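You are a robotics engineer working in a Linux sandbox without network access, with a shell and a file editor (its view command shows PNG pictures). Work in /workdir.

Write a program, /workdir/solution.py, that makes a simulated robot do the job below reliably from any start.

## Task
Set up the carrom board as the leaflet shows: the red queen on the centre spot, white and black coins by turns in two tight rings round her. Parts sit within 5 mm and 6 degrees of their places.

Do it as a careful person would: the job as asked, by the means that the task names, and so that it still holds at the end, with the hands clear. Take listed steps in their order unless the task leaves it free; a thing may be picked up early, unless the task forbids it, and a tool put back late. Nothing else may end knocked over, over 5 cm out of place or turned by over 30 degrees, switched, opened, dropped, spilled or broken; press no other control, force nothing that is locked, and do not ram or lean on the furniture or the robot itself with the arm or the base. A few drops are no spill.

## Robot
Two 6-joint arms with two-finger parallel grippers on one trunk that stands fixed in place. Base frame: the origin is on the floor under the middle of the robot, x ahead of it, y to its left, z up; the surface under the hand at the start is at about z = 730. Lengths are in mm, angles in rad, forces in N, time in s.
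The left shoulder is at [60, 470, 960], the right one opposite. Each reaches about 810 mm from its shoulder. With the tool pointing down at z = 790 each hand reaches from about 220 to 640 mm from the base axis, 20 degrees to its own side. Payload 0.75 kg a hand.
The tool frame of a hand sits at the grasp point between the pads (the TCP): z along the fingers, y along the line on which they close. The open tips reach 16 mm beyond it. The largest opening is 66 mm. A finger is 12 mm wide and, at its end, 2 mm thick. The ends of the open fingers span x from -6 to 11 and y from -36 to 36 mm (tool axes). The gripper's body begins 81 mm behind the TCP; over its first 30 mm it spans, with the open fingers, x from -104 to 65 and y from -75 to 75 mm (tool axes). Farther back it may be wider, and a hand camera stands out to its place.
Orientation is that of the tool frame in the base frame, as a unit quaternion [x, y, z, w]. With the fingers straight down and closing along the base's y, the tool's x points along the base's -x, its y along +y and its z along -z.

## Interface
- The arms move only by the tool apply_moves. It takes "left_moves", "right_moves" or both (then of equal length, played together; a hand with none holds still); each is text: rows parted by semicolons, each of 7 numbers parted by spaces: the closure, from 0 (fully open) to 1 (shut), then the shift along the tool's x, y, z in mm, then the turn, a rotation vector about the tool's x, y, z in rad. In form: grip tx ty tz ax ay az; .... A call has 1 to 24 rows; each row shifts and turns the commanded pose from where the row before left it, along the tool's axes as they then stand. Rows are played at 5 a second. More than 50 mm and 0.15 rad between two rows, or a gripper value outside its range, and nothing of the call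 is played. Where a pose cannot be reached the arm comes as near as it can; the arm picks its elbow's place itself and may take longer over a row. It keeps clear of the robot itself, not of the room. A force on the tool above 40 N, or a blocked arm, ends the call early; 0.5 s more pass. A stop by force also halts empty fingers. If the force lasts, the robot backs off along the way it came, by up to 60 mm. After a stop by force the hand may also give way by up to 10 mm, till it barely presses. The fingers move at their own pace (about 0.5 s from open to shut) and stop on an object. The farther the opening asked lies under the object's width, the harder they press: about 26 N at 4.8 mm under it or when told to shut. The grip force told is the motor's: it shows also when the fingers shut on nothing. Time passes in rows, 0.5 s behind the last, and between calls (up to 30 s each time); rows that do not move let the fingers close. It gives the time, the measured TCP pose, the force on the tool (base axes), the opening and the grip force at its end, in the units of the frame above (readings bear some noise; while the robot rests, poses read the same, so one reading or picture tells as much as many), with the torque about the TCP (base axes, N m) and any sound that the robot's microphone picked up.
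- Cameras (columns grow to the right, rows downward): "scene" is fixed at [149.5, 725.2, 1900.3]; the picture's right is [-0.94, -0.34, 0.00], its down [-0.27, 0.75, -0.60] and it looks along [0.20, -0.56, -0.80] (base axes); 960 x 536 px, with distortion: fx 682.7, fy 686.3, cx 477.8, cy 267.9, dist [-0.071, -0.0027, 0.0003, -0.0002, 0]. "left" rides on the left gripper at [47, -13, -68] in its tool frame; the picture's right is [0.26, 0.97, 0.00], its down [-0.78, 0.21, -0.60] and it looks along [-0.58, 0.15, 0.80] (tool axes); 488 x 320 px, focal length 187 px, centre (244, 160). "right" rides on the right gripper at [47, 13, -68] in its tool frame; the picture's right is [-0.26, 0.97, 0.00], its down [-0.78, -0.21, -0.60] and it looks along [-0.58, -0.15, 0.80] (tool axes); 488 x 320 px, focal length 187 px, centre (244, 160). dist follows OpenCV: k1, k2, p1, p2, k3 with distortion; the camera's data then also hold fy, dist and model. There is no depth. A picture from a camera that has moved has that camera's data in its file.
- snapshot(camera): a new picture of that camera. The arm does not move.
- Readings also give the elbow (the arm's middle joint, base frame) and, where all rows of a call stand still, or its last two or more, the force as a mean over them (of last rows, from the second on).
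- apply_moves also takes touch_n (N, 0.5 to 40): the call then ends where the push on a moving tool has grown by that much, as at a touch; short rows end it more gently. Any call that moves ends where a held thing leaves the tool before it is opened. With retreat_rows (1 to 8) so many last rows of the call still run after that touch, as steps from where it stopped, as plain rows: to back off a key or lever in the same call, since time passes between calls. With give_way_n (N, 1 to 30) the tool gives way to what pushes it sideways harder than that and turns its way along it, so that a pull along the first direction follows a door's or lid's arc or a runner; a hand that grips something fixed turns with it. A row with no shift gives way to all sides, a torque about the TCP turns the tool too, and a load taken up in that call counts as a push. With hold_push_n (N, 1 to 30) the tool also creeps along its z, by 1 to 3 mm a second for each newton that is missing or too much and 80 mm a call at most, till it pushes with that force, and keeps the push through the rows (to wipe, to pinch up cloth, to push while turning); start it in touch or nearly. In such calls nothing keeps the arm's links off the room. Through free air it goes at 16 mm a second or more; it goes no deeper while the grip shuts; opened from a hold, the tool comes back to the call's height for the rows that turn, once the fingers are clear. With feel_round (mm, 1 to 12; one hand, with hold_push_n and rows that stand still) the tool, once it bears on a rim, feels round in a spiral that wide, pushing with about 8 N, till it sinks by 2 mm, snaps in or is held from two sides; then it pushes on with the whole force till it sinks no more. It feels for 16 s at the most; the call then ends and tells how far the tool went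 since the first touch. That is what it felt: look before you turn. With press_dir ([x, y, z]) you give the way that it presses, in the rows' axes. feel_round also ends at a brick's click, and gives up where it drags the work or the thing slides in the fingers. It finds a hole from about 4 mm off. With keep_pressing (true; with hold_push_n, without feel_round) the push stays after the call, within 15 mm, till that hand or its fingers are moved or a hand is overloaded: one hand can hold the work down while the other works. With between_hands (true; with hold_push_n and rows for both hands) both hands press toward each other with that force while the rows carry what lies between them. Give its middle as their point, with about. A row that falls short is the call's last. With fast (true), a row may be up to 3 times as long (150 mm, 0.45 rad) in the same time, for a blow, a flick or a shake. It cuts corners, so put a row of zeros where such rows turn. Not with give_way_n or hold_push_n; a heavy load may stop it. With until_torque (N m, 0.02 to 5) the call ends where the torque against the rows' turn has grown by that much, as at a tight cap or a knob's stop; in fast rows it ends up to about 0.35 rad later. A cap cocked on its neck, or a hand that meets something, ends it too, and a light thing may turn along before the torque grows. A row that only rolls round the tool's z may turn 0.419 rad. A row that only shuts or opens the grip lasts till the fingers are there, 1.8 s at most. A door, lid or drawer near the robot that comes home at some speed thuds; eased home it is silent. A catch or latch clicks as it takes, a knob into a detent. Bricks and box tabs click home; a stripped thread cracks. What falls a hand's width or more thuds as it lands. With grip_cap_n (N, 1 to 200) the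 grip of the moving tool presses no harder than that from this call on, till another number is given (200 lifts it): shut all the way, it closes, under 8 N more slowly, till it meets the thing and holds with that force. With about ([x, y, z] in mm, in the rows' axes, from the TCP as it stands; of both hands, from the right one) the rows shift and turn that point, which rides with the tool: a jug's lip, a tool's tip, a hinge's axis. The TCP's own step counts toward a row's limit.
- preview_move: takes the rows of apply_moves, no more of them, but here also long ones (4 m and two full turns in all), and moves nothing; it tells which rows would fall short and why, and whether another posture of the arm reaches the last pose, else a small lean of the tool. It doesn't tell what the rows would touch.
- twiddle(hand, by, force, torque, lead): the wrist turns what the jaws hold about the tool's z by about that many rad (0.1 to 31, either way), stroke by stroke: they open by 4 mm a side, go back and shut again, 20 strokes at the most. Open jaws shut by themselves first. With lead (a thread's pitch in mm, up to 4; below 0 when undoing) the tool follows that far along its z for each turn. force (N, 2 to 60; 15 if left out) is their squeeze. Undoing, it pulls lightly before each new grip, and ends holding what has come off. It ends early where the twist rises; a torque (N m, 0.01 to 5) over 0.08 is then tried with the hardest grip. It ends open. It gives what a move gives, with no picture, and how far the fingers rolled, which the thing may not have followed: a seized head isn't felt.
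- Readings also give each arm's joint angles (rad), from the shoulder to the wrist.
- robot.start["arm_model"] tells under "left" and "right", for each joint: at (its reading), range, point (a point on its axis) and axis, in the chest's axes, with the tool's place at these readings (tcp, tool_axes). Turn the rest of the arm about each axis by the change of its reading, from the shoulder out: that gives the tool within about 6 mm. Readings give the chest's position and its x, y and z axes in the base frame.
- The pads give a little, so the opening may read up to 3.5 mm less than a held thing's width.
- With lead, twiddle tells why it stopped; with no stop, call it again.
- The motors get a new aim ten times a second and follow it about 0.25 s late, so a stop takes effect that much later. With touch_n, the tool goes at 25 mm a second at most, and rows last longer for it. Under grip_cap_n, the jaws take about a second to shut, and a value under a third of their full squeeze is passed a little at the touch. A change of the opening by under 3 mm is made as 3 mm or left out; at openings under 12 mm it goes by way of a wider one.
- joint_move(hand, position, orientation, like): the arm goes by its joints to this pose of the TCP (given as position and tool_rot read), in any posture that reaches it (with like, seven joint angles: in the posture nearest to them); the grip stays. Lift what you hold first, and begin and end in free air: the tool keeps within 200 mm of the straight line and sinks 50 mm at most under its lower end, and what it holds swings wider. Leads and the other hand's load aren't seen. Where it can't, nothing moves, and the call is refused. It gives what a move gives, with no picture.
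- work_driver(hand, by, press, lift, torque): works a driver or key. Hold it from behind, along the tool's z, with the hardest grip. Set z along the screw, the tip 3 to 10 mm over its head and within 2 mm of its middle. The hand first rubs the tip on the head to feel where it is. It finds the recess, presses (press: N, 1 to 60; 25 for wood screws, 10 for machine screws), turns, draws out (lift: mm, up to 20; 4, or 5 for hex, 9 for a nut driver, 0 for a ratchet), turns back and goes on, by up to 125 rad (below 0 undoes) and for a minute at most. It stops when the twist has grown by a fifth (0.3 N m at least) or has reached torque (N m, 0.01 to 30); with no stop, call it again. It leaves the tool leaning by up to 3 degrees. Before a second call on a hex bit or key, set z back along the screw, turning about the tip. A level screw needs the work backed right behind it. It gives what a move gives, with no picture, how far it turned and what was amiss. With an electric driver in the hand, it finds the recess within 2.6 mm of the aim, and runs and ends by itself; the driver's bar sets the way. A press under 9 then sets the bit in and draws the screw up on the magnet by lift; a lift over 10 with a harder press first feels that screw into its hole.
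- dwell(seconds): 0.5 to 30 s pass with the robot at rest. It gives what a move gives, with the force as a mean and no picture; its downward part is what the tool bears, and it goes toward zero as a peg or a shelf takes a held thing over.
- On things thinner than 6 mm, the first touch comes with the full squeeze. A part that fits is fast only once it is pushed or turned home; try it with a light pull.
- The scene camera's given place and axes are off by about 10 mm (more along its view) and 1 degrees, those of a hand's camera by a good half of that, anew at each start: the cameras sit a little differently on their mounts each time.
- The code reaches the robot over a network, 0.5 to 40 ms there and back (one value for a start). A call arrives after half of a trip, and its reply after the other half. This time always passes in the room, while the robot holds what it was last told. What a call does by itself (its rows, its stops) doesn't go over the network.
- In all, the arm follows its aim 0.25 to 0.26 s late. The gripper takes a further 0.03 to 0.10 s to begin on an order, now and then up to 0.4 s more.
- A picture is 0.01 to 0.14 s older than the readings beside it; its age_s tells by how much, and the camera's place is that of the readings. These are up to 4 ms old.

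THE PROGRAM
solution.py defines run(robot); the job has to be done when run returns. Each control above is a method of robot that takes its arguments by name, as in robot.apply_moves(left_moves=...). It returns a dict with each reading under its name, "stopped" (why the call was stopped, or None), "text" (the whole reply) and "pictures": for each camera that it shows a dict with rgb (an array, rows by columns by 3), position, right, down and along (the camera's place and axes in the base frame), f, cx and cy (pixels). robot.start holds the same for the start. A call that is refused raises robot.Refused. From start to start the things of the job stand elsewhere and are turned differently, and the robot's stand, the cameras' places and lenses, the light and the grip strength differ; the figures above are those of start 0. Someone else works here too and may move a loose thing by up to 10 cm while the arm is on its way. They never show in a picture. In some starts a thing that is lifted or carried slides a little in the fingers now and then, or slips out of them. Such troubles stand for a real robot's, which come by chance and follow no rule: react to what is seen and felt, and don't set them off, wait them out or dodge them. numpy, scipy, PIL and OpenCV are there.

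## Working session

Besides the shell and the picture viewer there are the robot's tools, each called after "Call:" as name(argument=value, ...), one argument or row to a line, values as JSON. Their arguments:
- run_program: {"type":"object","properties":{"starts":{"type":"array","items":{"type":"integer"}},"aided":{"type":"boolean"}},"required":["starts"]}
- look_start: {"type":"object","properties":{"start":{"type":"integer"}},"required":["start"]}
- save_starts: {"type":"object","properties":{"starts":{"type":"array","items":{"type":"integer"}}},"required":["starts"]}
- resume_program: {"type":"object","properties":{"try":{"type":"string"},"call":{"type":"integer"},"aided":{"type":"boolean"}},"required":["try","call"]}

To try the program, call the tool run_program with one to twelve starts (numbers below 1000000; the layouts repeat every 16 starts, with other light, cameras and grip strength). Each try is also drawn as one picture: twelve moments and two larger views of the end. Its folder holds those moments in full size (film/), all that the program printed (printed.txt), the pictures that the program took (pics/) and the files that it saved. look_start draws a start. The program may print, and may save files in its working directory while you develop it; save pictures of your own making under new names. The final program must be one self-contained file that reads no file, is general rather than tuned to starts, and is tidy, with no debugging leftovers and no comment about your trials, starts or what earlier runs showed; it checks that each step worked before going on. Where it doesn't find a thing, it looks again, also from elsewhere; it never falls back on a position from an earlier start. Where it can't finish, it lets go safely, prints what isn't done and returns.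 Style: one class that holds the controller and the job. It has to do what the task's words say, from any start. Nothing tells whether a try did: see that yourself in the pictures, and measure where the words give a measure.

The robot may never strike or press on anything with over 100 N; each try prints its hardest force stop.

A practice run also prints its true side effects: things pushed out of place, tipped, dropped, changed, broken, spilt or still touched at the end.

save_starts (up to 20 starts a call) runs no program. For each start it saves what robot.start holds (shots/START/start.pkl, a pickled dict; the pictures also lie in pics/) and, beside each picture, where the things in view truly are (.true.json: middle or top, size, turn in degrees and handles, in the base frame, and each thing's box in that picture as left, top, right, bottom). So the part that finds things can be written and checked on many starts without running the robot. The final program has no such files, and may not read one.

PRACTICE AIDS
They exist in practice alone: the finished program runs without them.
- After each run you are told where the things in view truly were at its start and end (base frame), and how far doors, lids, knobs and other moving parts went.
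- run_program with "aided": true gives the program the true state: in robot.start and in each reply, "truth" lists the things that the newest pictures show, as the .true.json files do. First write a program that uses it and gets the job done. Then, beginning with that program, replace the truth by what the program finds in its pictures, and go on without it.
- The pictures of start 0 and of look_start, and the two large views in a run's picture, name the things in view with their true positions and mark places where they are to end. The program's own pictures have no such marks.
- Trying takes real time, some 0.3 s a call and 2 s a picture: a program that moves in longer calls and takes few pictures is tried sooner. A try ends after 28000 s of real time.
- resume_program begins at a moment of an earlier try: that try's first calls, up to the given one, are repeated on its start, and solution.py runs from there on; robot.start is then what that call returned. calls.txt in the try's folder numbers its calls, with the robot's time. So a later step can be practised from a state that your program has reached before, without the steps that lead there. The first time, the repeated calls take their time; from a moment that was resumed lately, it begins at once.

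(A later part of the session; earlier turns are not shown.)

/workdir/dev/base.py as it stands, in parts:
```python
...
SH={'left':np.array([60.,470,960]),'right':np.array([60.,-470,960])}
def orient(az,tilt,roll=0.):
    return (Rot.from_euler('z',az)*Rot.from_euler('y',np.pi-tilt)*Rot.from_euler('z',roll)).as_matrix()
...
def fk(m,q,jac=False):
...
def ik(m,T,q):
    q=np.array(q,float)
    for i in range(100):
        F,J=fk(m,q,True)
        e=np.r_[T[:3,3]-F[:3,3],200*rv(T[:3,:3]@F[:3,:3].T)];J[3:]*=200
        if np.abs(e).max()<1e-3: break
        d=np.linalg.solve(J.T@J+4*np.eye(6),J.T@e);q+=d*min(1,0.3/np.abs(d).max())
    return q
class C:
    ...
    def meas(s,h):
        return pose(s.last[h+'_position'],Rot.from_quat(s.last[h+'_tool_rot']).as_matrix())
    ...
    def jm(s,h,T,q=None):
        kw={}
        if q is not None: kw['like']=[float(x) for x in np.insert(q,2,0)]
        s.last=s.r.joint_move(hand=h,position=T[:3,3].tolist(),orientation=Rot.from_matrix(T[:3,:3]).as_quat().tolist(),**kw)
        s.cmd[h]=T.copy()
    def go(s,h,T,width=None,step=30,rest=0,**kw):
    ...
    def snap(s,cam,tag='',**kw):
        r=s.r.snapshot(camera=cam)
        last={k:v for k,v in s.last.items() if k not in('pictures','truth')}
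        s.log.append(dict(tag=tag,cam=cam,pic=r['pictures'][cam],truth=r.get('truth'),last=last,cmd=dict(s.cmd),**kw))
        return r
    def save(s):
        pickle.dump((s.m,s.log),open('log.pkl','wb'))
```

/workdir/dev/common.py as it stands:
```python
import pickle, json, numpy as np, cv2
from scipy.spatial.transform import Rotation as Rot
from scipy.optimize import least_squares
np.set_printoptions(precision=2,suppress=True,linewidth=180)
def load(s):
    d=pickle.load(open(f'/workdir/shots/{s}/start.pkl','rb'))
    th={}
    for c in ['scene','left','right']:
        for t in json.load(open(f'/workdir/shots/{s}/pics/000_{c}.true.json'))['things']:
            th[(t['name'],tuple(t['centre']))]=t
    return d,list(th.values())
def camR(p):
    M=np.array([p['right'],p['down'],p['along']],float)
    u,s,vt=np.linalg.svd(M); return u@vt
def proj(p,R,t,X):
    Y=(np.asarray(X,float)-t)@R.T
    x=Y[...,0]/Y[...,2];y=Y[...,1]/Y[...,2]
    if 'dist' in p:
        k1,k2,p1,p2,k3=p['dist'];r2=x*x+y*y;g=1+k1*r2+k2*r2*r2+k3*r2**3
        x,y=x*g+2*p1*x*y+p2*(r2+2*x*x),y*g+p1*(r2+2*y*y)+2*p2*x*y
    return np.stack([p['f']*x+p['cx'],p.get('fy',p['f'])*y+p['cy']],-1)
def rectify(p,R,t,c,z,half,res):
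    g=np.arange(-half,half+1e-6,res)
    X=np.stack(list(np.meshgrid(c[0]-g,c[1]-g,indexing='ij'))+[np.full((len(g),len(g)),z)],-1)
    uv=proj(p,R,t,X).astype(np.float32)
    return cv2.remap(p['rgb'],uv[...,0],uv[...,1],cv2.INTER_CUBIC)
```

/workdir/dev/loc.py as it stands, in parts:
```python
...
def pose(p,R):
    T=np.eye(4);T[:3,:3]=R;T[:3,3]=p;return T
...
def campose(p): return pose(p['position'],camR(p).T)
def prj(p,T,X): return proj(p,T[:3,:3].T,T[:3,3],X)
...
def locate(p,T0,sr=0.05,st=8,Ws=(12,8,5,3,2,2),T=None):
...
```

View /workdir/tmp/a.png

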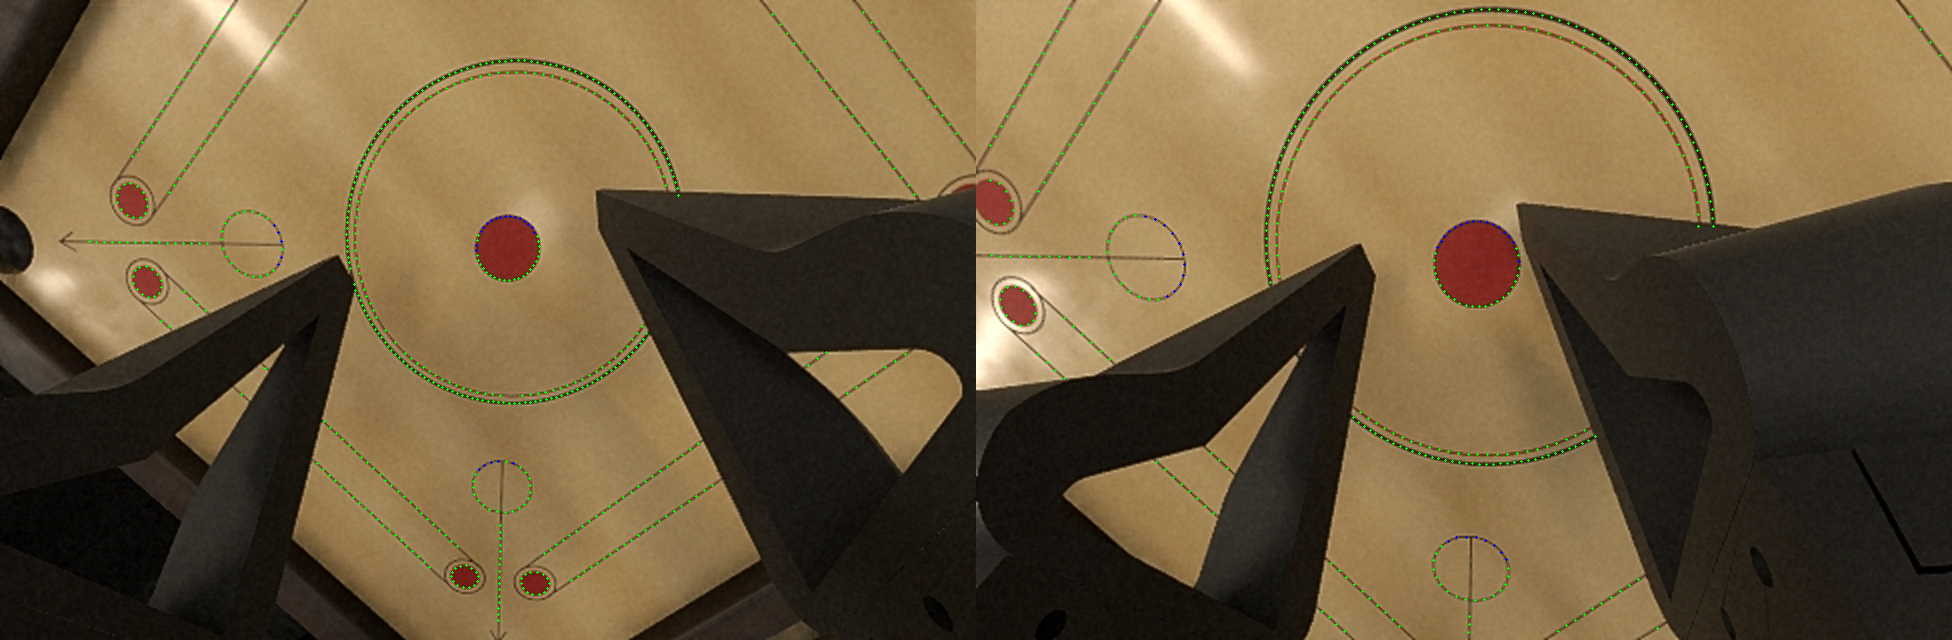

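```bash
cd /workdir/dev; cat > t4.py <<'EOF'
from loc import *
import base
np.set_printoptions(precision=1,suppress=True,linewidth=200)
m,L=pickle.load(open('../runs/004_start1/log.pkl','rb'));m=m['right']
rows=pickle.load(open('../tmp/rows.pkl','rb'))
r0=rows[1]
TC=np.linalg.inv(base.fk(m,r0['q']))@r0['T0']
print(TC)
E=np.linalg.inv(r0['T0'])@r0['T']
q0=r0['qc']
for j in range(6):
    print('joint',j,' cmd / read / read(from pose) / true(from camera) mrad')
    R=[r for r in rows if r['tag']==f'j{j}']
    a=[];
    for r in R:
        qp=base.ik(m,pose(r['last']['right_position'],Rot.from_quat(r['last']['right_tool_rot']).as_matrix()),r['q'])
        qt=base.ik(m,r['T']@np.linalg.inv(TC@E),r['q'])
        a.append([r['qc']-q0,r['q']-q0,qp-q0,qt-q0])
    a=np.array(a)*1000
    for k in range(4): print(' '.join('%5.1f'%v for v in a[:,k,j]))
    print('  others read  min',a[:,1].min(0),'max',a[:,1].max(0))
    print('  others true-read std',(a[:,3]-a[:,1]).std(0), 'mean',(a[:,3]-a[:,1]).mean(0))
EOF
python3 t4.py
```

```text
[[ -0.3  -0.8  -0.6  46.9]
 [  1.   -0.2  -0.2  14.3]
 [ -0.   -0.6   0.8 -67. ]
 [  0.    0.    0.    1. ]]
joint 0  cmd / read / read(from pose) / true(from camera) mrad
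  1.5   3.0   4.5   6.0   7.5   9.0   7.5   6.0   4.5   3.0   1.5   0.0  -1.5  -3.0  -4.5  -6.0  -7.5  -9.0  -7.5  -6.0  -4.5  -3.0  -1.5   0.0
 -0.4  -0.4  -0.4   1.6   5.6   5.6   6.6   6.6   6.6   5.6   3.6   3.6  -0.4  -1.4  -3.4  -5.4  -5.4  -7.4  -7.4  -7.4  -7.4  -7.4  -5.4  -5.4
 -0.5  -0.4   0.4   1.3   4.0   5.8   5.9   6.0   5.7   4.9   4.1   2.7   0.5  -2.8  -3.1  -4.4  -6.3  -6.3  -6.6  -7.2  -7.3  -7.0  -5.2  -5.1
 -0.5  -0.4   0.4   1.1   4.7   6.0   6.2   6.3   6.2   5.5   4.1   2.8   0.9  -2.2  -3.2  -4.4  -5.7  -7.0  -7.1  -7.2  -7.2  -7.0  -4.7  -4.6
  others read  min [-7.4  6.8  1.1 -1.7  2.6 -4.8] max [ 6.6 12.8  2.1  3.3  7.6  3.2]
  others true-read std [0.6 0.7 0.4 0.7 0.6 0.4] mean [ 0.1 -0.2  0.4  1.5 -0.5 -1.8]
joint 1  cmd / read / read(from pose) / true(from camera) mrad
 -5.0 -10.0 -15.0 -20.0 -25.0 -30.0 -35.0 -40.0 -45.0 -50.0 -55.0 -60.0 -65.0 -60.0 -55.0 -50.0 -45.0 -40.0 -35.0 -30.0 -25.0 -20.0 -15.0 -10.0  -5.0   0.0   5.0  10.0   5.0   0.0
 12.8  12.8  12.8  12.8  12.8  12.8  10.8  10.8   8.8   5.8   1.8  -5.2 -12.2 -12.2 -12.2 -12.2 -14.2 -14.2 -14.2 -14.2 -12.2 -12.2 -10.2  -3.2  -1.2   3.8   5.8  12.8  12.8  12.8
 12.0  12.2  12.1  12.2  11.1  10.4  11.4  11.3   8.3   6.0   0.3  -4.9 -12.5 -10.9 -11.6 -12.7 -12.4 -12.4 -12.7 -12.6 -13.2 -12.6 -11.4  -4.5  -0.6   3.2   5.4  11.5  11.6  11.6
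 12.2  12.1  12.1  12.0  12.0  11.7  11.4  10.8   9.3   5.7   1.2  -4.5 -11.5 -12.3 -12.6 -13.0 -13.0 -13.2 -13.3 -13.0 -13.1 -12.8 -10.9  -4.2  -1.8   3.4   5.6  11.1  11.8  12.2
  others read  min [ -5.4 -14.2   1.1  -8.7  -8.4  -8.8] max [-0.4 12.8 16.1  5.3  4.6  7.2]
  others true-read std [0.5 0.7 0.5 0.7 0.6 0.7] mean [ 0.6 -0.3  0.3  2.5 -0.3 -2.3]
joint 2  cmd / read / read(from pose) / true(from camera) mrad
  4.0   8.0  12.0  16.0  20.0  24.0  28.0  32.0  28.0  24.0  20.0  16.0  12.0   8.0   4.0   0.0  -4.0  -8.0 -12.0 -16.0 -20.0 -24.0 -28.0 -32.0 -28.0 -24.0 -20.0 -16.0 -12.0  -8.0  -4.0   0.0
 15.1  18.1  20.1  23.1  30.1  32.1  32.1  39.1  39.1  39.1  39.1  39.1  34.1  25.1  16.1  15.1   8.1   6.1   4.1   1.1  -4.9  -5.9  -5.9 -12.9 -12.9 -12.9 -12.9  -5.9  -4.9  -2.9   6.1   9.1
 15.5  18.8  21.1  24.4  31.5  31.4  33.7  41.3  39.5  40.0  38.3  40.5  35.3  24.6  16.6  13.6   7.1   6.4   4.1  -1.2  -4.0  -5.8  -5.5 -12.8 -14.3 -13.0 -12.9  -4.9  -2.1  -3.3   5.4   9.0
 15.1  17.9  18.9  22.8  28.6  28.2  30.0  36.4  36.5  35.7  35.3  35.2  31.9  28.9  14.5  14.4   7.2   6.6   3.5  -0.6  -5.1  -5.5  -5.8 -12.3 -12.9 -12.9 -12.5  -5.0  -3.2  -2.7   6.8  10.3
  others read  min [ -0.4  12.8 -12.9  -4.7  -8.4 -11.8] max [-0.4 15.8 39.1 12.3  2.6  3.2]
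  others true-read std [0.3 0.7 1.7 1.8 1.7 1.1] mean [ 0.2  0.1 -0.7  1.1  0.6 -1.5]
joint 3  cmd / read / read(from pose) / true(from camera) mrad
  5.0  10.0  15.0  20.0  25.0  30.0  25.0  20.0  15.0  10.0   5.0   0.0  -5.0 -10.0 -15.0 -20.0 -25.0 -30.0 -25.0 -20.0 -15.0 -10.0  -5.0   0.0
 12.3   5.3  12.3  21.3  28.3  30.3  30.3  26.3  21.3  17.3  16.3   2.3   2.3   2.3 -17.7 -17.7 -17.7 -36.7 -32.7 -29.7 -24.7 -20.7 -13.7  -6.7
 13.1   7.5  11.4  23.1  28.8  30.6  30.6  24.3  21.5  19.9  12.8   3.7   3.8   3.8 -15.8 -16.1 -16.1 -36.1 -30.2 -30.3 -24.8 -19.9 -10.4  -5.1
 14.1   8.0  14.7  23.2  31.3  33.3  32.0  28.2  24.1  19.8  17.4   4.5   3.7   3.7 -12.8 -13.3 -13.0 -37.2 -34.4 -30.4 -26.5 -20.4 -12.6  -5.6
  others read  min [ -1.4  15.8   1.1 -36.7  -6.4 -11.8] max [-0.4 17.8 13.1 30.3  7.6  7.2]
  others true-read std [0.4 0.8 2.  1.7 1.9 1.1] mean [-0.1 -0.  -0.   1.7 -0.3 -2.1]
joint 4  cmd / read / read(from pose) / true(from camera) mrad
  5.0  10.0  15.0  20.0  25.0  30.0  25.0  20.0  15.0  10.0   5.0   0.0  -5.0 -10.0 -15.0 -20.0 -25.0 -30.0 -25.0 -20.0 -15.0 -10.0  -5.0   0.0
  7.6  12.6  14.6  17.6  23.6  21.6  21.6  23.6  23.6  23.6   7.6   7.6   5.6  -6.4  -6.4  -9.4 -16.4 -18.4 -23.4 -23.4 -18.4 -16.4  -6.4  -4.4
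  7.7  10.3  12.5  19.7  19.6  19.2  22.3  21.8  23.5  22.3   9.1   6.8   4.9  -4.2  -4.1  -9.5 -18.2 -19.6 -25.3 -23.2 -18.6 -19.1  -6.8  -6.5
  6.9  13.0  14.5  19.3  23.6  24.0  24.7  25.3  24.3  24.4   7.6   7.6   5.8  -5.8  -6.1  -9.5 -17.9 -20.3 -25.3 -25.5 -19.5 -17.0  -6.0  -5.5
  others read  min [ -0.4  17.8   1.1  -4.7 -23.4  -8.8] max [-0.4 19.8  6.1  7.3 23.6  2.2]
  others true-read std [0.2 0.9 1.5 2.1 1.3 2.1] mean [ 0.4 -0.4 -0.3  1.   0.1 -1.3]
joint 5  cmd / read / read(from pose) / true(from camera) mrad
  5.0  10.0  15.0  20.0  25.0  30.0  25.0  20.0  15.0  10.0   5.0   0.0  -5.0 -10.0 -15.0 -20.0 -25.0 -30.0 -25.0 -20.0 -15.0 -10.0  -5.0   0.0
  3.2   5.2   7.2   7.2  10.2  26.2  26.2  28.2  26.2  26.2  10.2   9.2   2.2   2.2   0.2  -4.8 -10.8 -15.8 -15.8 -20.8 -10.8 -10.8  -3.8  -3.8
  3.7   2.9   9.0   5.5  12.8  23.8  22.6  24.0  28.0  25.4  10.3  10.8   4.8   4.8  -5.8  -4.6 -10.4 -14.1 -14.2 -22.4  -8.8 -12.2  -2.6  -4.1
  1.7   2.3   4.7   4.8   9.1  24.7  24.9  26.5  24.7  24.7   9.6   7.8   1.0   0.9  -1.3  -6.0 -10.9 -16.0 -16.0 -23.2 -12.1 -12.8  -4.5  -4.5
  others read  min [ -0.4  19.8   1.1  -6.7  -4.4 -20.8] max [-0.4 20.8  6.1  5.3  5.6 28.2]
  others true-read std [0.3 0.3 0.9 0.9 1.  0.7] mean [ 0.4 -0.5  0.6  1.1 -0.8 -1.4]
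```

```bash
cd /workdir/dev; cat > t5.py <<'EOF'
from loc import *
ims=[]
for s in range(12):
    d,th=load(s)
    p=d['pictures']['right']
    T=pose(d['right_position'],Rot.from_quat(d['right_tool_rot']).as_matrix())
    C=np.linalg.inv(T)@campose(p)
    print(s,C[:3,3],C[:3,2].round(3)*100)
    uv=prj(p,C,np.array([[x,y,16] for x in(-6,6) for y in(-33,33)]))
    im=cv2.resize(p['rgb'][80:190,140:350],None,fx=2,fy=2,interpolation=cv2.INTER_CUBIC)
    im=(255*(im/255.)**0.6).astype(np.uint8)
    for u in uv: cv2.circle(im,tuple(((u-[140,80]+.5)*2).round().astype(int)),2,(0,255,0),-1)
    ims.append(im)
cv2.imwrite('../tmp/a.png',np.vstack([np.hstack(ims[i*4:i*4+4]) for i in range(3)])[...,::-1])
EOF
python3 t5.py
```

```text
0 [ 47.82  10.96 -67.34] [-57.5 -15.2  80.4]
1 [ 46.35  11.49 -67.11] [-57.7 -15.2  80.2]
2 [ 46.34  11.53 -67.28] [-57.5 -15.2  80.4]
3 [ 45.98  11.85 -67.12] [-57.8 -15.3  80.2]
4 [ 46.21  13.62 -67.29] [-57.7 -15.   80.3]
5 [ 48.08  11.39 -67.28] [-57.5 -15.3  80.4]
6 [ 48.64  12.8  -67.19] [-57.6 -15.3  80.3]
7 [ 46.35  13.48 -67.3 ] [-57.6 -15.4  80.3]
8 [ 47.32  11.26 -67.05] [-57.7 -15.4  80.2]
9 [ 46.5   11.76 -67.32] [-57.5 -15.2  80.4]
10 [ 48.81  13.19 -67.09] [-57.7 -15.2  80.2]
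11 [ 48.88  12.13 -67.46] [-57.6 -15.3  80.3]
```

View /workdir/tmp/a.png

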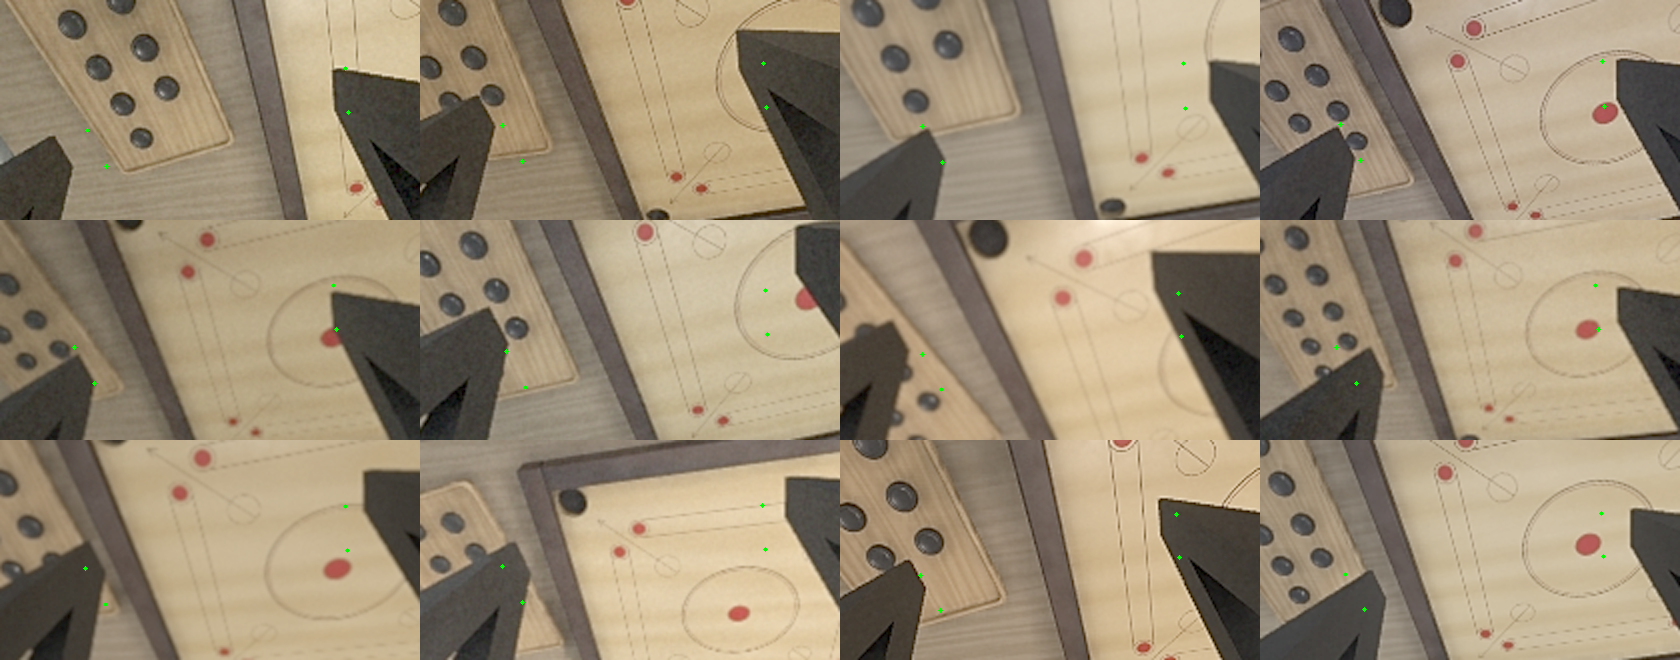

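```bash
cd /workdir/dev; cat > t6.py <<'EOF'
from loc import *
def ray(s,u):
    d,_=load(s);p=d['pictures']['scene']
    K=np.array([[p['f'],0,p['cx']],[0,p['fy'],p['cy']],[0,0,1]])
    xy=cv2.undistortPoints(np.array(u,float)[None,None],K,p['dist'])[0,0]
    r=camR(p).T@np.r_[xy,1];return np.array(p['position']),r/np.linalg.norm(r)
def tri(L):
    A=0;b=0
    for s,u in L:
        o,r=ray(s,u);P=np.eye(3)-np.outer(r,r);A=A+P;b=b+P@o
    return np.linalg.solve(A,b)
def onz(s,u,z):
    o,r=ray(s,u);return o+r*(z-o[2])/r[2]
print('platform front right corner',tri([(0,(661,102)),(2,(653,175)),(3,(660,126)),(4,(639,135)),(5,(655,120)),(7,(664,84)),(8,(665,146)),(10,(659,88)),(11,(660,173)),(12,(708,174)),(14,(671,156)),(15,(675,176))]))
print('platform back right corner',tri([(0,(840,147)),(3,(837,168)),(4,(805,175)),(5,(832,155)),(7,(849,123)),(8,(837,184)),(10,(841,128)),(12,(922,233)),(15,(859,219))]))
for n,s,u,z in [('table far right',0,(356,43),730),('table far left',0,(77,412),730),('table right edge',0,(560,88),730),('table near',0,(610,170),730),('table near',0,(505,470),730),('table left',0,(300,512),730),('leaflet foot',0,(280,275),730),('leaflet foot',0,(361,146),730),('wall foot',0,(870,372),0),('wall foot',0,(955,415),0),
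 ('tray',0,(378,344),744),('tray',0,(339,411),744),('tray',0,(484,470),744),('tray',0,(513,393),744),('queen',0,(371,397),744),('tab9',9,(600,180),730),('tab9',9,(530,500),730),('tab9 far right',9,(368,119),730)]:
    print(n,onz(s,u,z))
print('leaflet top',tri([(0,(283,43)),(3,(297,56)),(4,(297,78)),(7,(274,37)),(13,(292,94)),(1,(238,95))]),tri([(0,(177,176)),(3,(177,158)),(4,(174,204)),(7,(148,187)),(13,(183,202)),(1,(108,201))]))
EOF
python3 t6.py
cat > e3.py <<'EOF'
def run(robot):
    c=C(robot);tr=robot.start['truth']
    b=np.array([t for t in tr if t['name']=='carrom board'][0]['centre'],float)
    trays={'left':np.mean([t['centre'] for t in tr if 'white' in t['name']],0),'right':np.mean([t['centre'] for t in tr if 'black' in t['name']],0)}
    S={'left':-1,'right':1}
    def P(h,p,tilt,d=0.35):
        az=np.arctan2(p[1]-SH[h][1],p[0]-60)
        return pose(p,orient(az+S[h]*d,np.radians(tilt),np.pi))
    def qof(h,T): return ik(c.m[h],T,[0.3,0.3,1.5,0.2*S[h],1.0,2.6*S[h]])
    for h in SH:
        T=P(h,[420,-S[h]*400,950],15);q=qof(h,T);print(h,q)
        c.jm(h,T,q);c.snap(h,'park')
    c.snap('scene','park')
    for h in SH:
        for z in (900,850,800,775):
            c.go(h,P(h,[trays[h][0],trays[h][1],z],20),width=44);c.snap(h,f'tray{z}')
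        c.go(h,P(h,[trays[h][0],trays[h][1],860],20))
        r=b+[-125,110,0]
        c.go(h,P(h,[r[0],r[1],860],22),width=66);c.snap(h,'relay860')
        c.go(h,P(h,[r[0],r[1],800],22),width=66);c.snap(h,'cal66')
        for w in (44,24):
            c.go(h,c.cmd[h],width=w,rest=1);c.snap(h,f'cal{w}')
        if h=='right' and robot.start['right_position'][0]<356:
            for tilt in (5,15,25,33,40):
                p=np.array([r[0],r[1]-60,810]);c.go(h,P(h,p,tilt),width=30);p[2]=780
                for k in range(22):
                    c.go(h,P(h,p,tilt));c.snap(h,f'touch{tilt}')
                    if k>1 and c.meas(h)[2,3]-p[2]>17: break
                    p[2]-=2.5
                c.snap('scene',f'touch{tilt}')
                p[2]=810;c.go(h,P(h,p,tilt))
        c.go(h,P(h,[r[0],r[1],880],22),width=66)
        c.go(h,P(h,[420,-S[h]*400,950],15))
    c.save()
EOF
cat base.py e3.py > ../solution.py
```

```text
platform front right corner [ 177.72 -599.43  829.07]
platform back right corner [-251.74 -633.22  809.23]
table far right [1049.12 -736.06  730.  ]
table far left [1047.24  479.09  730.  ]
table right edge [ 442.87 -738.2   730.  ]
table near [ 246.68 -482.49  730.  ]
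table near [251.37 301.49 730.  ]
table left [556.75 492.19 730.  ]
leaflet foot [838.07  62.41 730.  ]
leaflet foot [ 847.09 -354.05  730.  ]
wall foot [-688.91 -649.63    0.  ]
wall foot [-956.95 -582.19   -0.  ]
tray [564.19 151.51 744.  ]
tray [572.39 305.36 744.  ]
tray [284.59 318.93 744.  ]
tray [283.04 161.59 744.  ]
queen [528.89 259.38 744.  ]
tab9 [ 426.48 -522.32  730.  ]
tab9 [381.09 373.02 730.  ]
tab9 far right [1185.1  -667.79  730.  ]
leaflet top [1022.98 -367.7   955.08] [1016.89   75.73  956.21]
```

Call:
run_program(
  starts=[1,6],
  aided=true,
)

```text
start 1: the program ran to its end; ended at 108 s after 210 calls; force stops 0; side effects: none; picture: runs/005_start1/film.png
truly, at the start (base frame, mm): carrom board middle [538.0, -97.0, 744.0], turned -90.0 degrees; red queen middle [538.0, 304.0, 740.0], turned -8.0 degrees; white carrom coin middle [330.0, 268.0, 740.0], turned -8.0 degrees; white carrom coin middle [381.0, 265.0, 740.0], turned -8.0 degrees; white carrom coin middle [433.0, 257.0, 740.0], turned -8.0 degrees; white carrom coin middle [480.0, 253.0, 740.0], turned -8.0 degrees; white carrom coin middle [533.0, 243.0, 740.0], turned -8.0 degrees; white carrom coin middle [339.0, 328.0, 740.0], turned -8.0 degrees; white carrom coin middle [391.0, 322.0, 740.0], turned -8.0 degrees; white carrom coin middle [438.0, 314.0, 740.0], turned -8.0 degrees; white carrom coin middle [490.0, 310.0, 740.0], turned -8.0 degrees; black carrom coin middle [326.0, -494.0, 740.0], turned -5.0 degrees; black carrom coin middle [380.0, -496.0, 740.0], turned -5.0 degrees; black carrom coin middle [430.0, -499.0, 740.0], turned -5.0 degrees; black carrom coin middle [478.0, -501.0, 740.0], turned -5.0 degrees; black carrom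 coin middle [528.0, -507.0, 740.0], turned -5.0 degrees
truly, at the end (base frame, mm): carrom board middle [537.0, -98.0, 744.0], turned -90.0 degrees; red queen middle [538.0, 304.0, 740.0], turned -8.0 degrees; white carrom coin middle [330.0, 268.0, 740.0], turned -8.0 degrees; white carrom coin middle [381.0, 265.0, 740.0], turned -8.0 degrees; white carrom coin middle [433.0, 257.0, 740.0], turned -8.0 degrees; white carrom coin middle [533.0, 243.0, 740.0], turned -8.0 degrees; white carrom coin middle [339.0, 328.0, 740.0], turned -8.0 degrees; white carrom coin middle [391.0, 322.0, 740.0], turned -8.0 degrees; white carrom coin middle [438.0, 314.0, 740.0], turned -8.0 degrees; white carrom coin middle [490.0, 310.0, 740.0], turned -8.0 degrees; black carrom coin middle [326.0, -494.0, 740.0], turned -5.0 degrees; black carrom coin middle [380.0, -496.0, 740.0], turned -5.0 degrees; black carrom coin middle [430.0, -499.0, 740.0], turned -5.0 degrees; black carrom coin middle [478.0, -501.0, 740.0], turned -5.0 degrees; black carrom coin middle [528.0, -507.0, 740.0], turned -5.0 degrees; black carrom coin middle [334.0, -436.0, 740.0], turned -5.0 degrees
left [ 0.14 -0.05  2.03  0.13  0.92 -3.61]
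right [ 0.14 -0.05  2.04  0.13  0.92  2.67]

start 6: the program ran to its end; ended at 40 s after 43 calls; force stops 0; side effects: none; picture: runs/005_start6/film.png
truly, at the start (base frame, mm): carrom board middle [590.0, -82.0, 744.0], turned -90.0 degrees; red queen middle [609.0, 306.0, 740.0], turned 0.0 degrees; white carrom coin middle [408.0, 244.0, 740.0], turned 0.0 degrees; white carrom coin middle [458.0, 248.0, 740.0], turned 0.0 degrees; white carrom coin middle [511.0, 246.0, 740.0], turned 0.0 degrees; white carrom coin middle [558.0, 249.0, 740.0], turned 0.0 degrees; white carrom coin middle [612.0, 246.0, 740.0], turned 0.0 degrees; white carrom coin middle [409.0, 305.0, 740.0], turned 0.0 degrees; white carrom coin middle [461.0, 305.0, 740.0], turned 0.0 degrees; white carrom coin middle [509.0, 304.0, 740.0], turned 0.0 degrees; white carrom coin middle [561.0, 307.0, 740.0], turned 0.0 degrees; black carrom coin middle [399.0, -514.0, 740.0], turned 8.0 degrees; black carrom coin middle [453.0, -504.0, 740.0], turned 8.0 degrees; black carrom coin middle [502.0, -496.0, 740.0], turned 8.0 degrees; black carrom coin middle [549.0, -487.0, 740.0], turned 8.0 degrees; black carrom coin middle [598.0, -482.0, 740.0], turned 8.0 degrees
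truly, at the end (base frame, mm): carrom board middle [590.0, -82.0, 744.0], turned -90.0 degrees; red queen middle [609.0, 306.0, 740.0], turned 0.0 degrees; white carrom coin middle [408.0, 244.0, 740.0], turned 0.0 degrees; white carrom coin middle [458.0, 248.0, 740.0], turned 0.0 degrees; white carrom coin middle [511.0, 246.0, 740.0], turned 0.0 degrees; white carrom coin middle [558.0, 249.0, 740.0], turned 0.0 degrees; white carrom coin middle [612.0, 246.0, 740.0], turned 0.0 degrees; white carrom coin middle [409.0, 305.0, 740.0], turned 0.0 degrees; white carrom coin middle [461.0, 305.0, 740.0], turned 0.0 degrees; white carrom coin middle [509.0, 304.0, 740.0], turned 0.0 degrees; white carrom coin middle [561.0, 307.0, 740.0], turned 0.0 degrees; black carrom coin middle [453.0, -504.0, 740.0], turned 8.0 degrees; black carrom coin middle [502.0, -496.0, 740.0], turned 8.0 degrees; black carrom coin middle [549.0, -487.0, 740.0], turned 8.0 degrees; black carrom coin middle [598.0, -482.0, 740.0], turned 8.0 degrees; black carrom coin middle [394.0, -456.0, 740.0], turned 8.0 degrees
left [ 0.14 -0.05  2.03  0.13  0.92 -3.61]
right [ 0.14 -0.05  2.03  0.13  0.92  2.67]
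```

```bash
cd /workdir/dev; cat > sheet.py <<'EOF'
import sys,pickle,re,numpy as np,cv2
def sheet(ims,cols,out='/workdir/tmp/a.png'):
    ims=list(ims)
    while len(ims)%cols: ims.append(ims[0]*0)
    cv2.imwrite(out,np.vstack([np.hstack(ims[i:i+cols]) for i in range(0,len(ims),cols)])[...,::-1])
if __name__=='__main__':
    ims=[]
    for f in sys.argv[2:]:
        m,L=pickle.load(open(f'/workdir/runs/{f}/log.pkl','rb'))
        for l in L:
            if l['cam']!='scene' and re.fullmatch(sys.argv[1],l['tag']):
                im=l['pic']['rgb'].copy();cv2.putText(im,l['cam'][0]+' '+l['tag'],(5,312),0,0.6,(0,255,255),2);ims.append(im)
    sheet(ims,4)
EOF
python3 sheet.py 'park|tray900|tray775|cal44' 005_start1 005_start6
```

```text
(no output)
```

View /workdir/tmp/a.png

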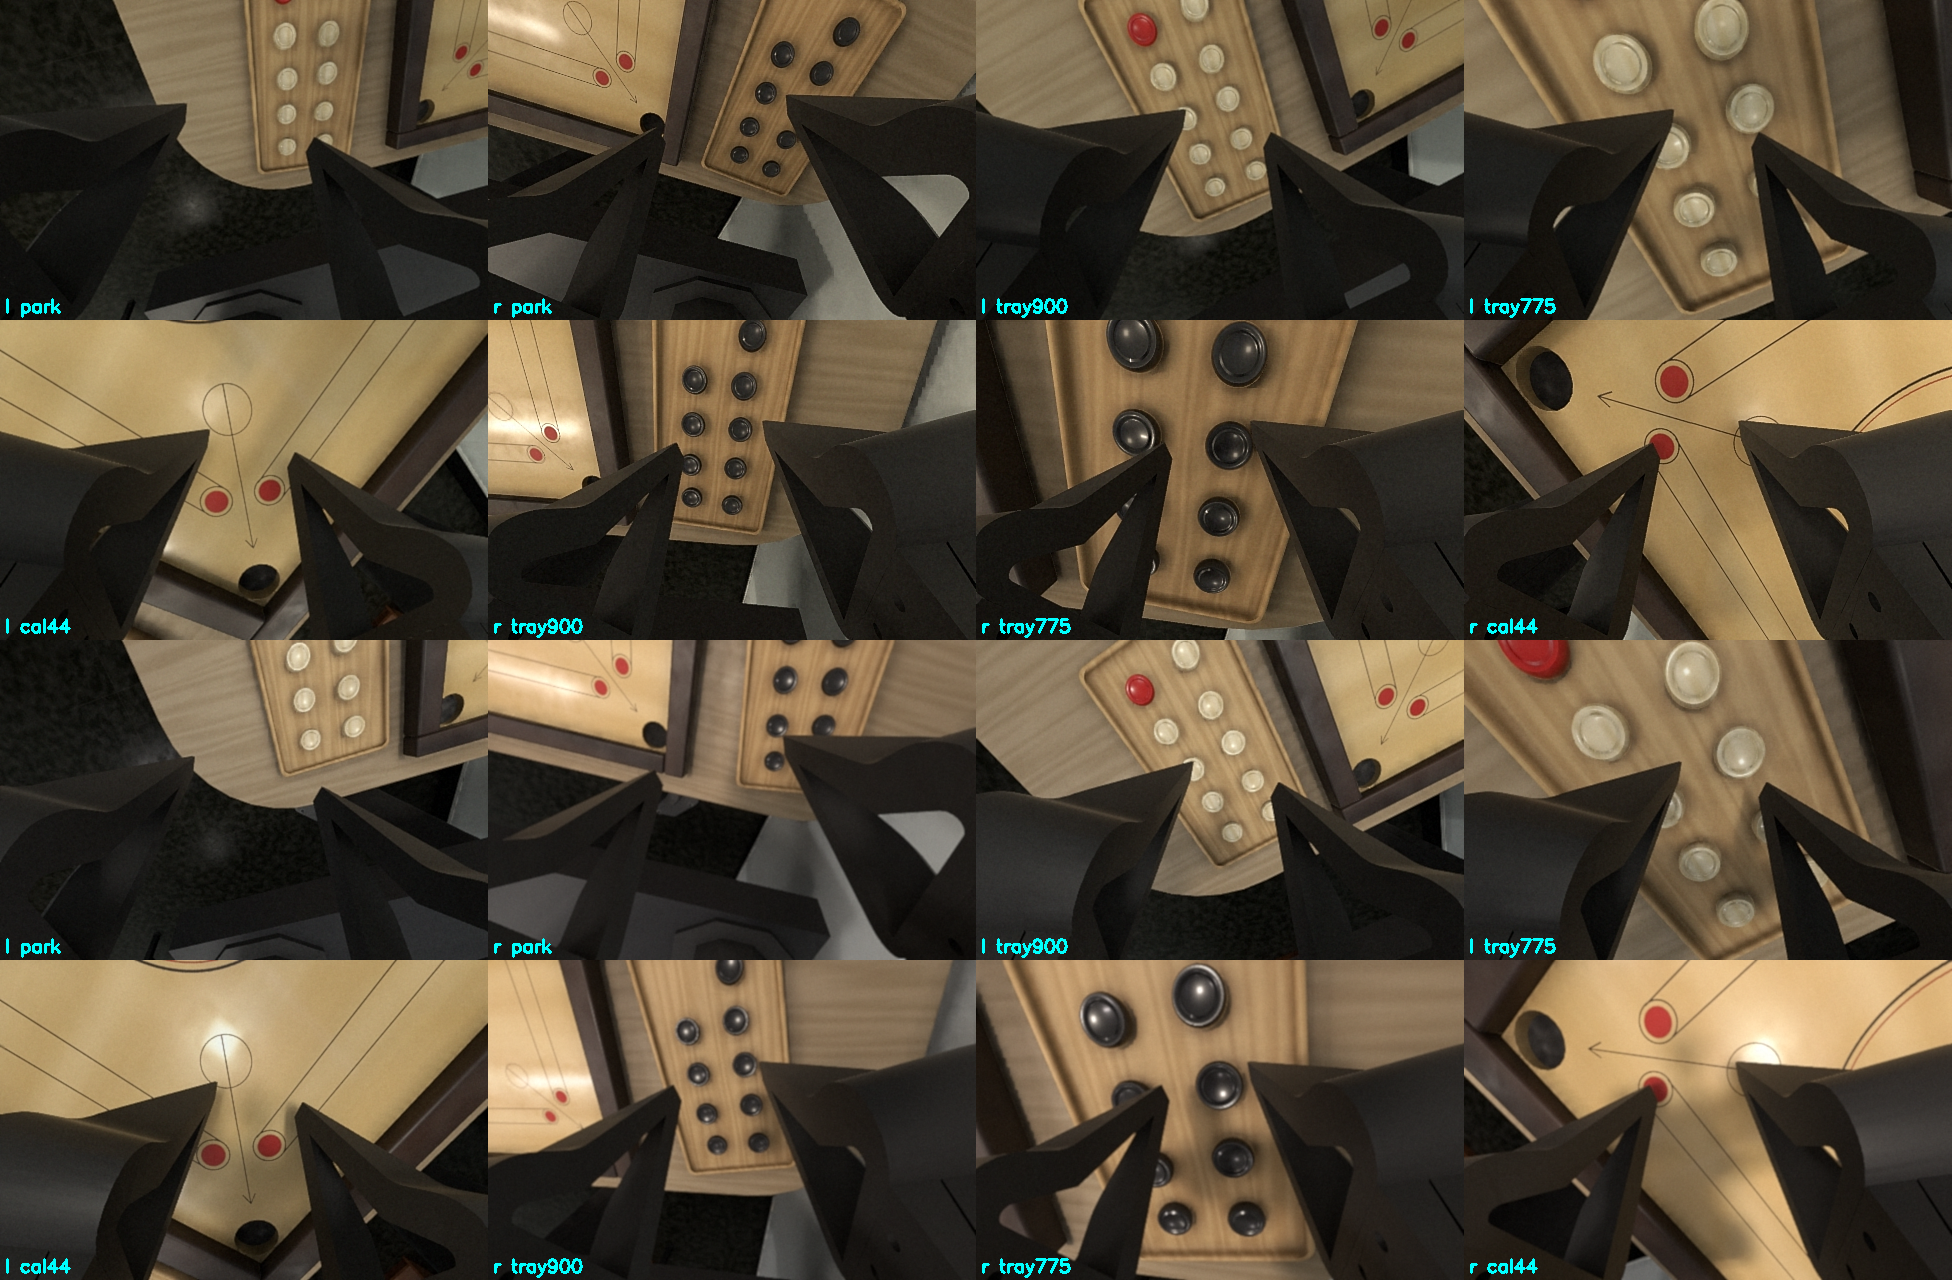

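```bash
cd /workdir/dev; cat > t7.py <<'EOF'
from loc import *
import loc,base
from sheet import sheet
def tips(p,near):
    """outermost corners of both fingers"""
    g=cv2.GaussianBlur(p['rgb'][...,0].astype(np.float32),(0,0),0.6)
    out=[]
    for (u0,v0),sg in zip(near,(1,-1)):
        x0,y0=int(u0)-45,int(v0)-40
        a=cv2.resize(g[y0:y0+90,x0:x0+90],None,fx=4,fy=4,interpolation=cv2.INTER_CUBIC)
        lo,hi=np.percentile(a,[10,70])
        m=cv2.morphologyEx((a<lo+0.4*(hi-lo)).astype(np.uint8),cv2.MORPH_OPEN,np.ones((5,5),np.uint8))
        n,lab,st,_=cv2.connectedComponentsWithStats(m)
        side=lab[:,0] if sg>0 else lab[:,-1]
        k=np.bincount(side[side>0]).argmax()
        c=max(cv2.findContours((lab==k).astype(np.uint8),cv2.RETR_EXTERNAL,cv2.CHAIN_APPROX_NONE)[0],key=len)[:,0].astype(float)
        c=(c+.5)/4-.5+[x0,y0]
        out.append(c)
    return out
ims=[]
for run,b in(('005_start1',[538,-97,742]),('005_start6',[590,-82,742])):
    m,L=pickle.load(open(f'../runs/{run}/log.pkl','rb'))
    for l in L:
        if l['tag'] in('cal66','cal24'):
            p=l['pic'];h=l['cam']
            im=cv2.resize(p['rgb'][80:180,150:350],None,fx=4,fy=4,interpolation=cv2.INTER_CUBIC)
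            ims.append((255*(im/255.)**0.55).astype(np.uint8))
sheet(ims[:4],2)
m,L=pickle.load(open('../runs/005_start1/log.pkl','rb'))
B=pose([538,-97,742],np.eye(3));Bi=np.linalg.inv(B);E=np.eye(4);rows=[]
for l in L:
    if l['cam']=='right' and (l['tag'].startswith(('touch','relay','cal'))):
        p=l['pic'];T0=Bi@campose(p)
        T,info=locate(p,T0,T=T0@E);E=np.linalg.inv(T0)@T
        if l['tag'].startswith('touch'):
            print(l['tag'],'cmd %.1f meas %.1f'%(l['cmd']['right'][2,3],l['last']['right_position'][2]),'Fz',l['last']['right_contact_force'][2],'cam',T[:3,3],np.degrees(info['x'][:3]),info['x'][3:],info['inl']) if l['last']['right_position'][2]<765 and l['tag'] in('touch25','touch40') else 0
            rows.append((l['tag'],l['last']['right_position'][2]-l['cmd']['right'][2,3],T,T0))
pickle.dump(rows,open('../tmp/touch.pkl','wb'))
EOF
python3 t7.py
```

```text
touch25 cmd 767.5 meas 764.8 Fz 6.1 cam [-110.89   56.61   99.49] [-2.05  0.12  1.22] [-2.69 -2.09 -4.01] 113
touch25 cmd 765.0 meas 763.5 Fz 8.2 cam [-110.92   56.52   98.24] [-2.01  0.19  1.23] [-2.52 -2.48 -4.16] 113
touch25 cmd 762.5 meas 763.6 Fz 8.3 cam [-110.77   57.01   98.41] [-2.07  0.13  1.26] [-2.87 -1.99 -3.99] 111
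touch25 cmd 760.0 meas 763.5 Fz 11.8 cam [-110.56   57.17   98.46] [-2.05  0.11  1.26] [-2.66 -2.33 -4.04] 112
touch25 cmd 757.5 meas 763.4 Fz 13.5 cam [-110.19   57.41   98.51] [-2.    0.13  1.25] [-2.89 -2.19 -4.09] 115
touch25 cmd 755.0 meas 763.4 Fz 16.1 cam [-109.85   57.59   98.51] [-2.    0.15  1.24] [-3.15 -2.41 -3.79] 115
touch25 cmd 752.5 meas 763.3 Fz 18.2 cam [-109.61   57.72   98.54] [-1.98  0.13  1.24] [-2.91 -2.18 -3.96] 117
touch25 cmd 750.0 meas 763.3 Fz 20.0 cam [-109.47   57.8    98.54] [-1.96  0.15  1.24] [-2.97 -2.2  -3.96] 117
touch25 cmd 747.5 meas 763.5 Fz 23.1 cam [-109.19   58.09   98.61] [-1.95  0.17  1.26] [-2.89 -2.31 -3.89] 117
touch25 cmd 745.0 meas 763.3 Fz 26.7 cam [-108.74   58.34   98.64] [-1.86  0.25  1.22] [-3.14 -2.26 -3.96] 117
touch40 cmd 767.5 meas 763.4 Fz 6.0 cam [-121.99   38.19   97.3 ] [-1.37  0.75  1.94] [-4.49  0.39 -5.7 ] 127
touch40 cmd 765.0 meas 762.0 Fz 8.9 cam [-121.93   38.09   96.11] [-1.37  0.8   1.95] [-4.43  0.29 -5.59] 124
touch40 cmd 762.5 meas 761.9 Fz 12.2 cam [-121.8    38.25   96.05] [-1.36  0.76  1.95] [-4.5   0.45 -5.55] 120
touch40 cmd 760.0 meas 761.8 Fz 11.8 cam [-121.5    38.44   95.94] [-1.34  0.75  1.96] [-4.6   0.44 -5.56] 122
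touch40 cmd 757.5 meas 761.6 Fz 15.9 cam [-120.78   38.91   95.81] [-1.34  0.78  1.98] [-4.78  0.41 -5.69] 124
touch40 cmd 755.0 meas 761.5 Fz 17.7 cam [-120.42   39.1    95.78] [-1.34  0.75  1.99] [-5.02  0.5  -5.52] 127
touch40 cmd 752.5 meas 761.6 Fz 20.4 cam [-119.52   39.85   95.67] [-1.32  0.75  1.97] [-5.02  0.15 -5.43] 119
touch40 cmd 750.0 meas 761.4 Fz 21.0 cam [-118.98   40.35   95.59] [-1.34  0.77  1.97] [-4.98  0.35 -5.71] 127
touch40 cmd 747.5 meas 761.3 Fz 22.1 cam [-118.69   40.5    95.46] [-1.32  0.75  1.98] [-5.09  0.5  -5.64] 126
touch40 cmd 745.0 meas 761.5 Fz 23.5 cam [-118.43   40.78   95.36] [-1.3   0.71  2.01] [-5.13  0.58 -5.44] 124
touch40 cmd 742.5 meas 761.4 Fz 25.8 cam [-118.2    40.96   95.28] [-1.28  0.73  2.02] [-5.1   0.36 -5.52] 127
```

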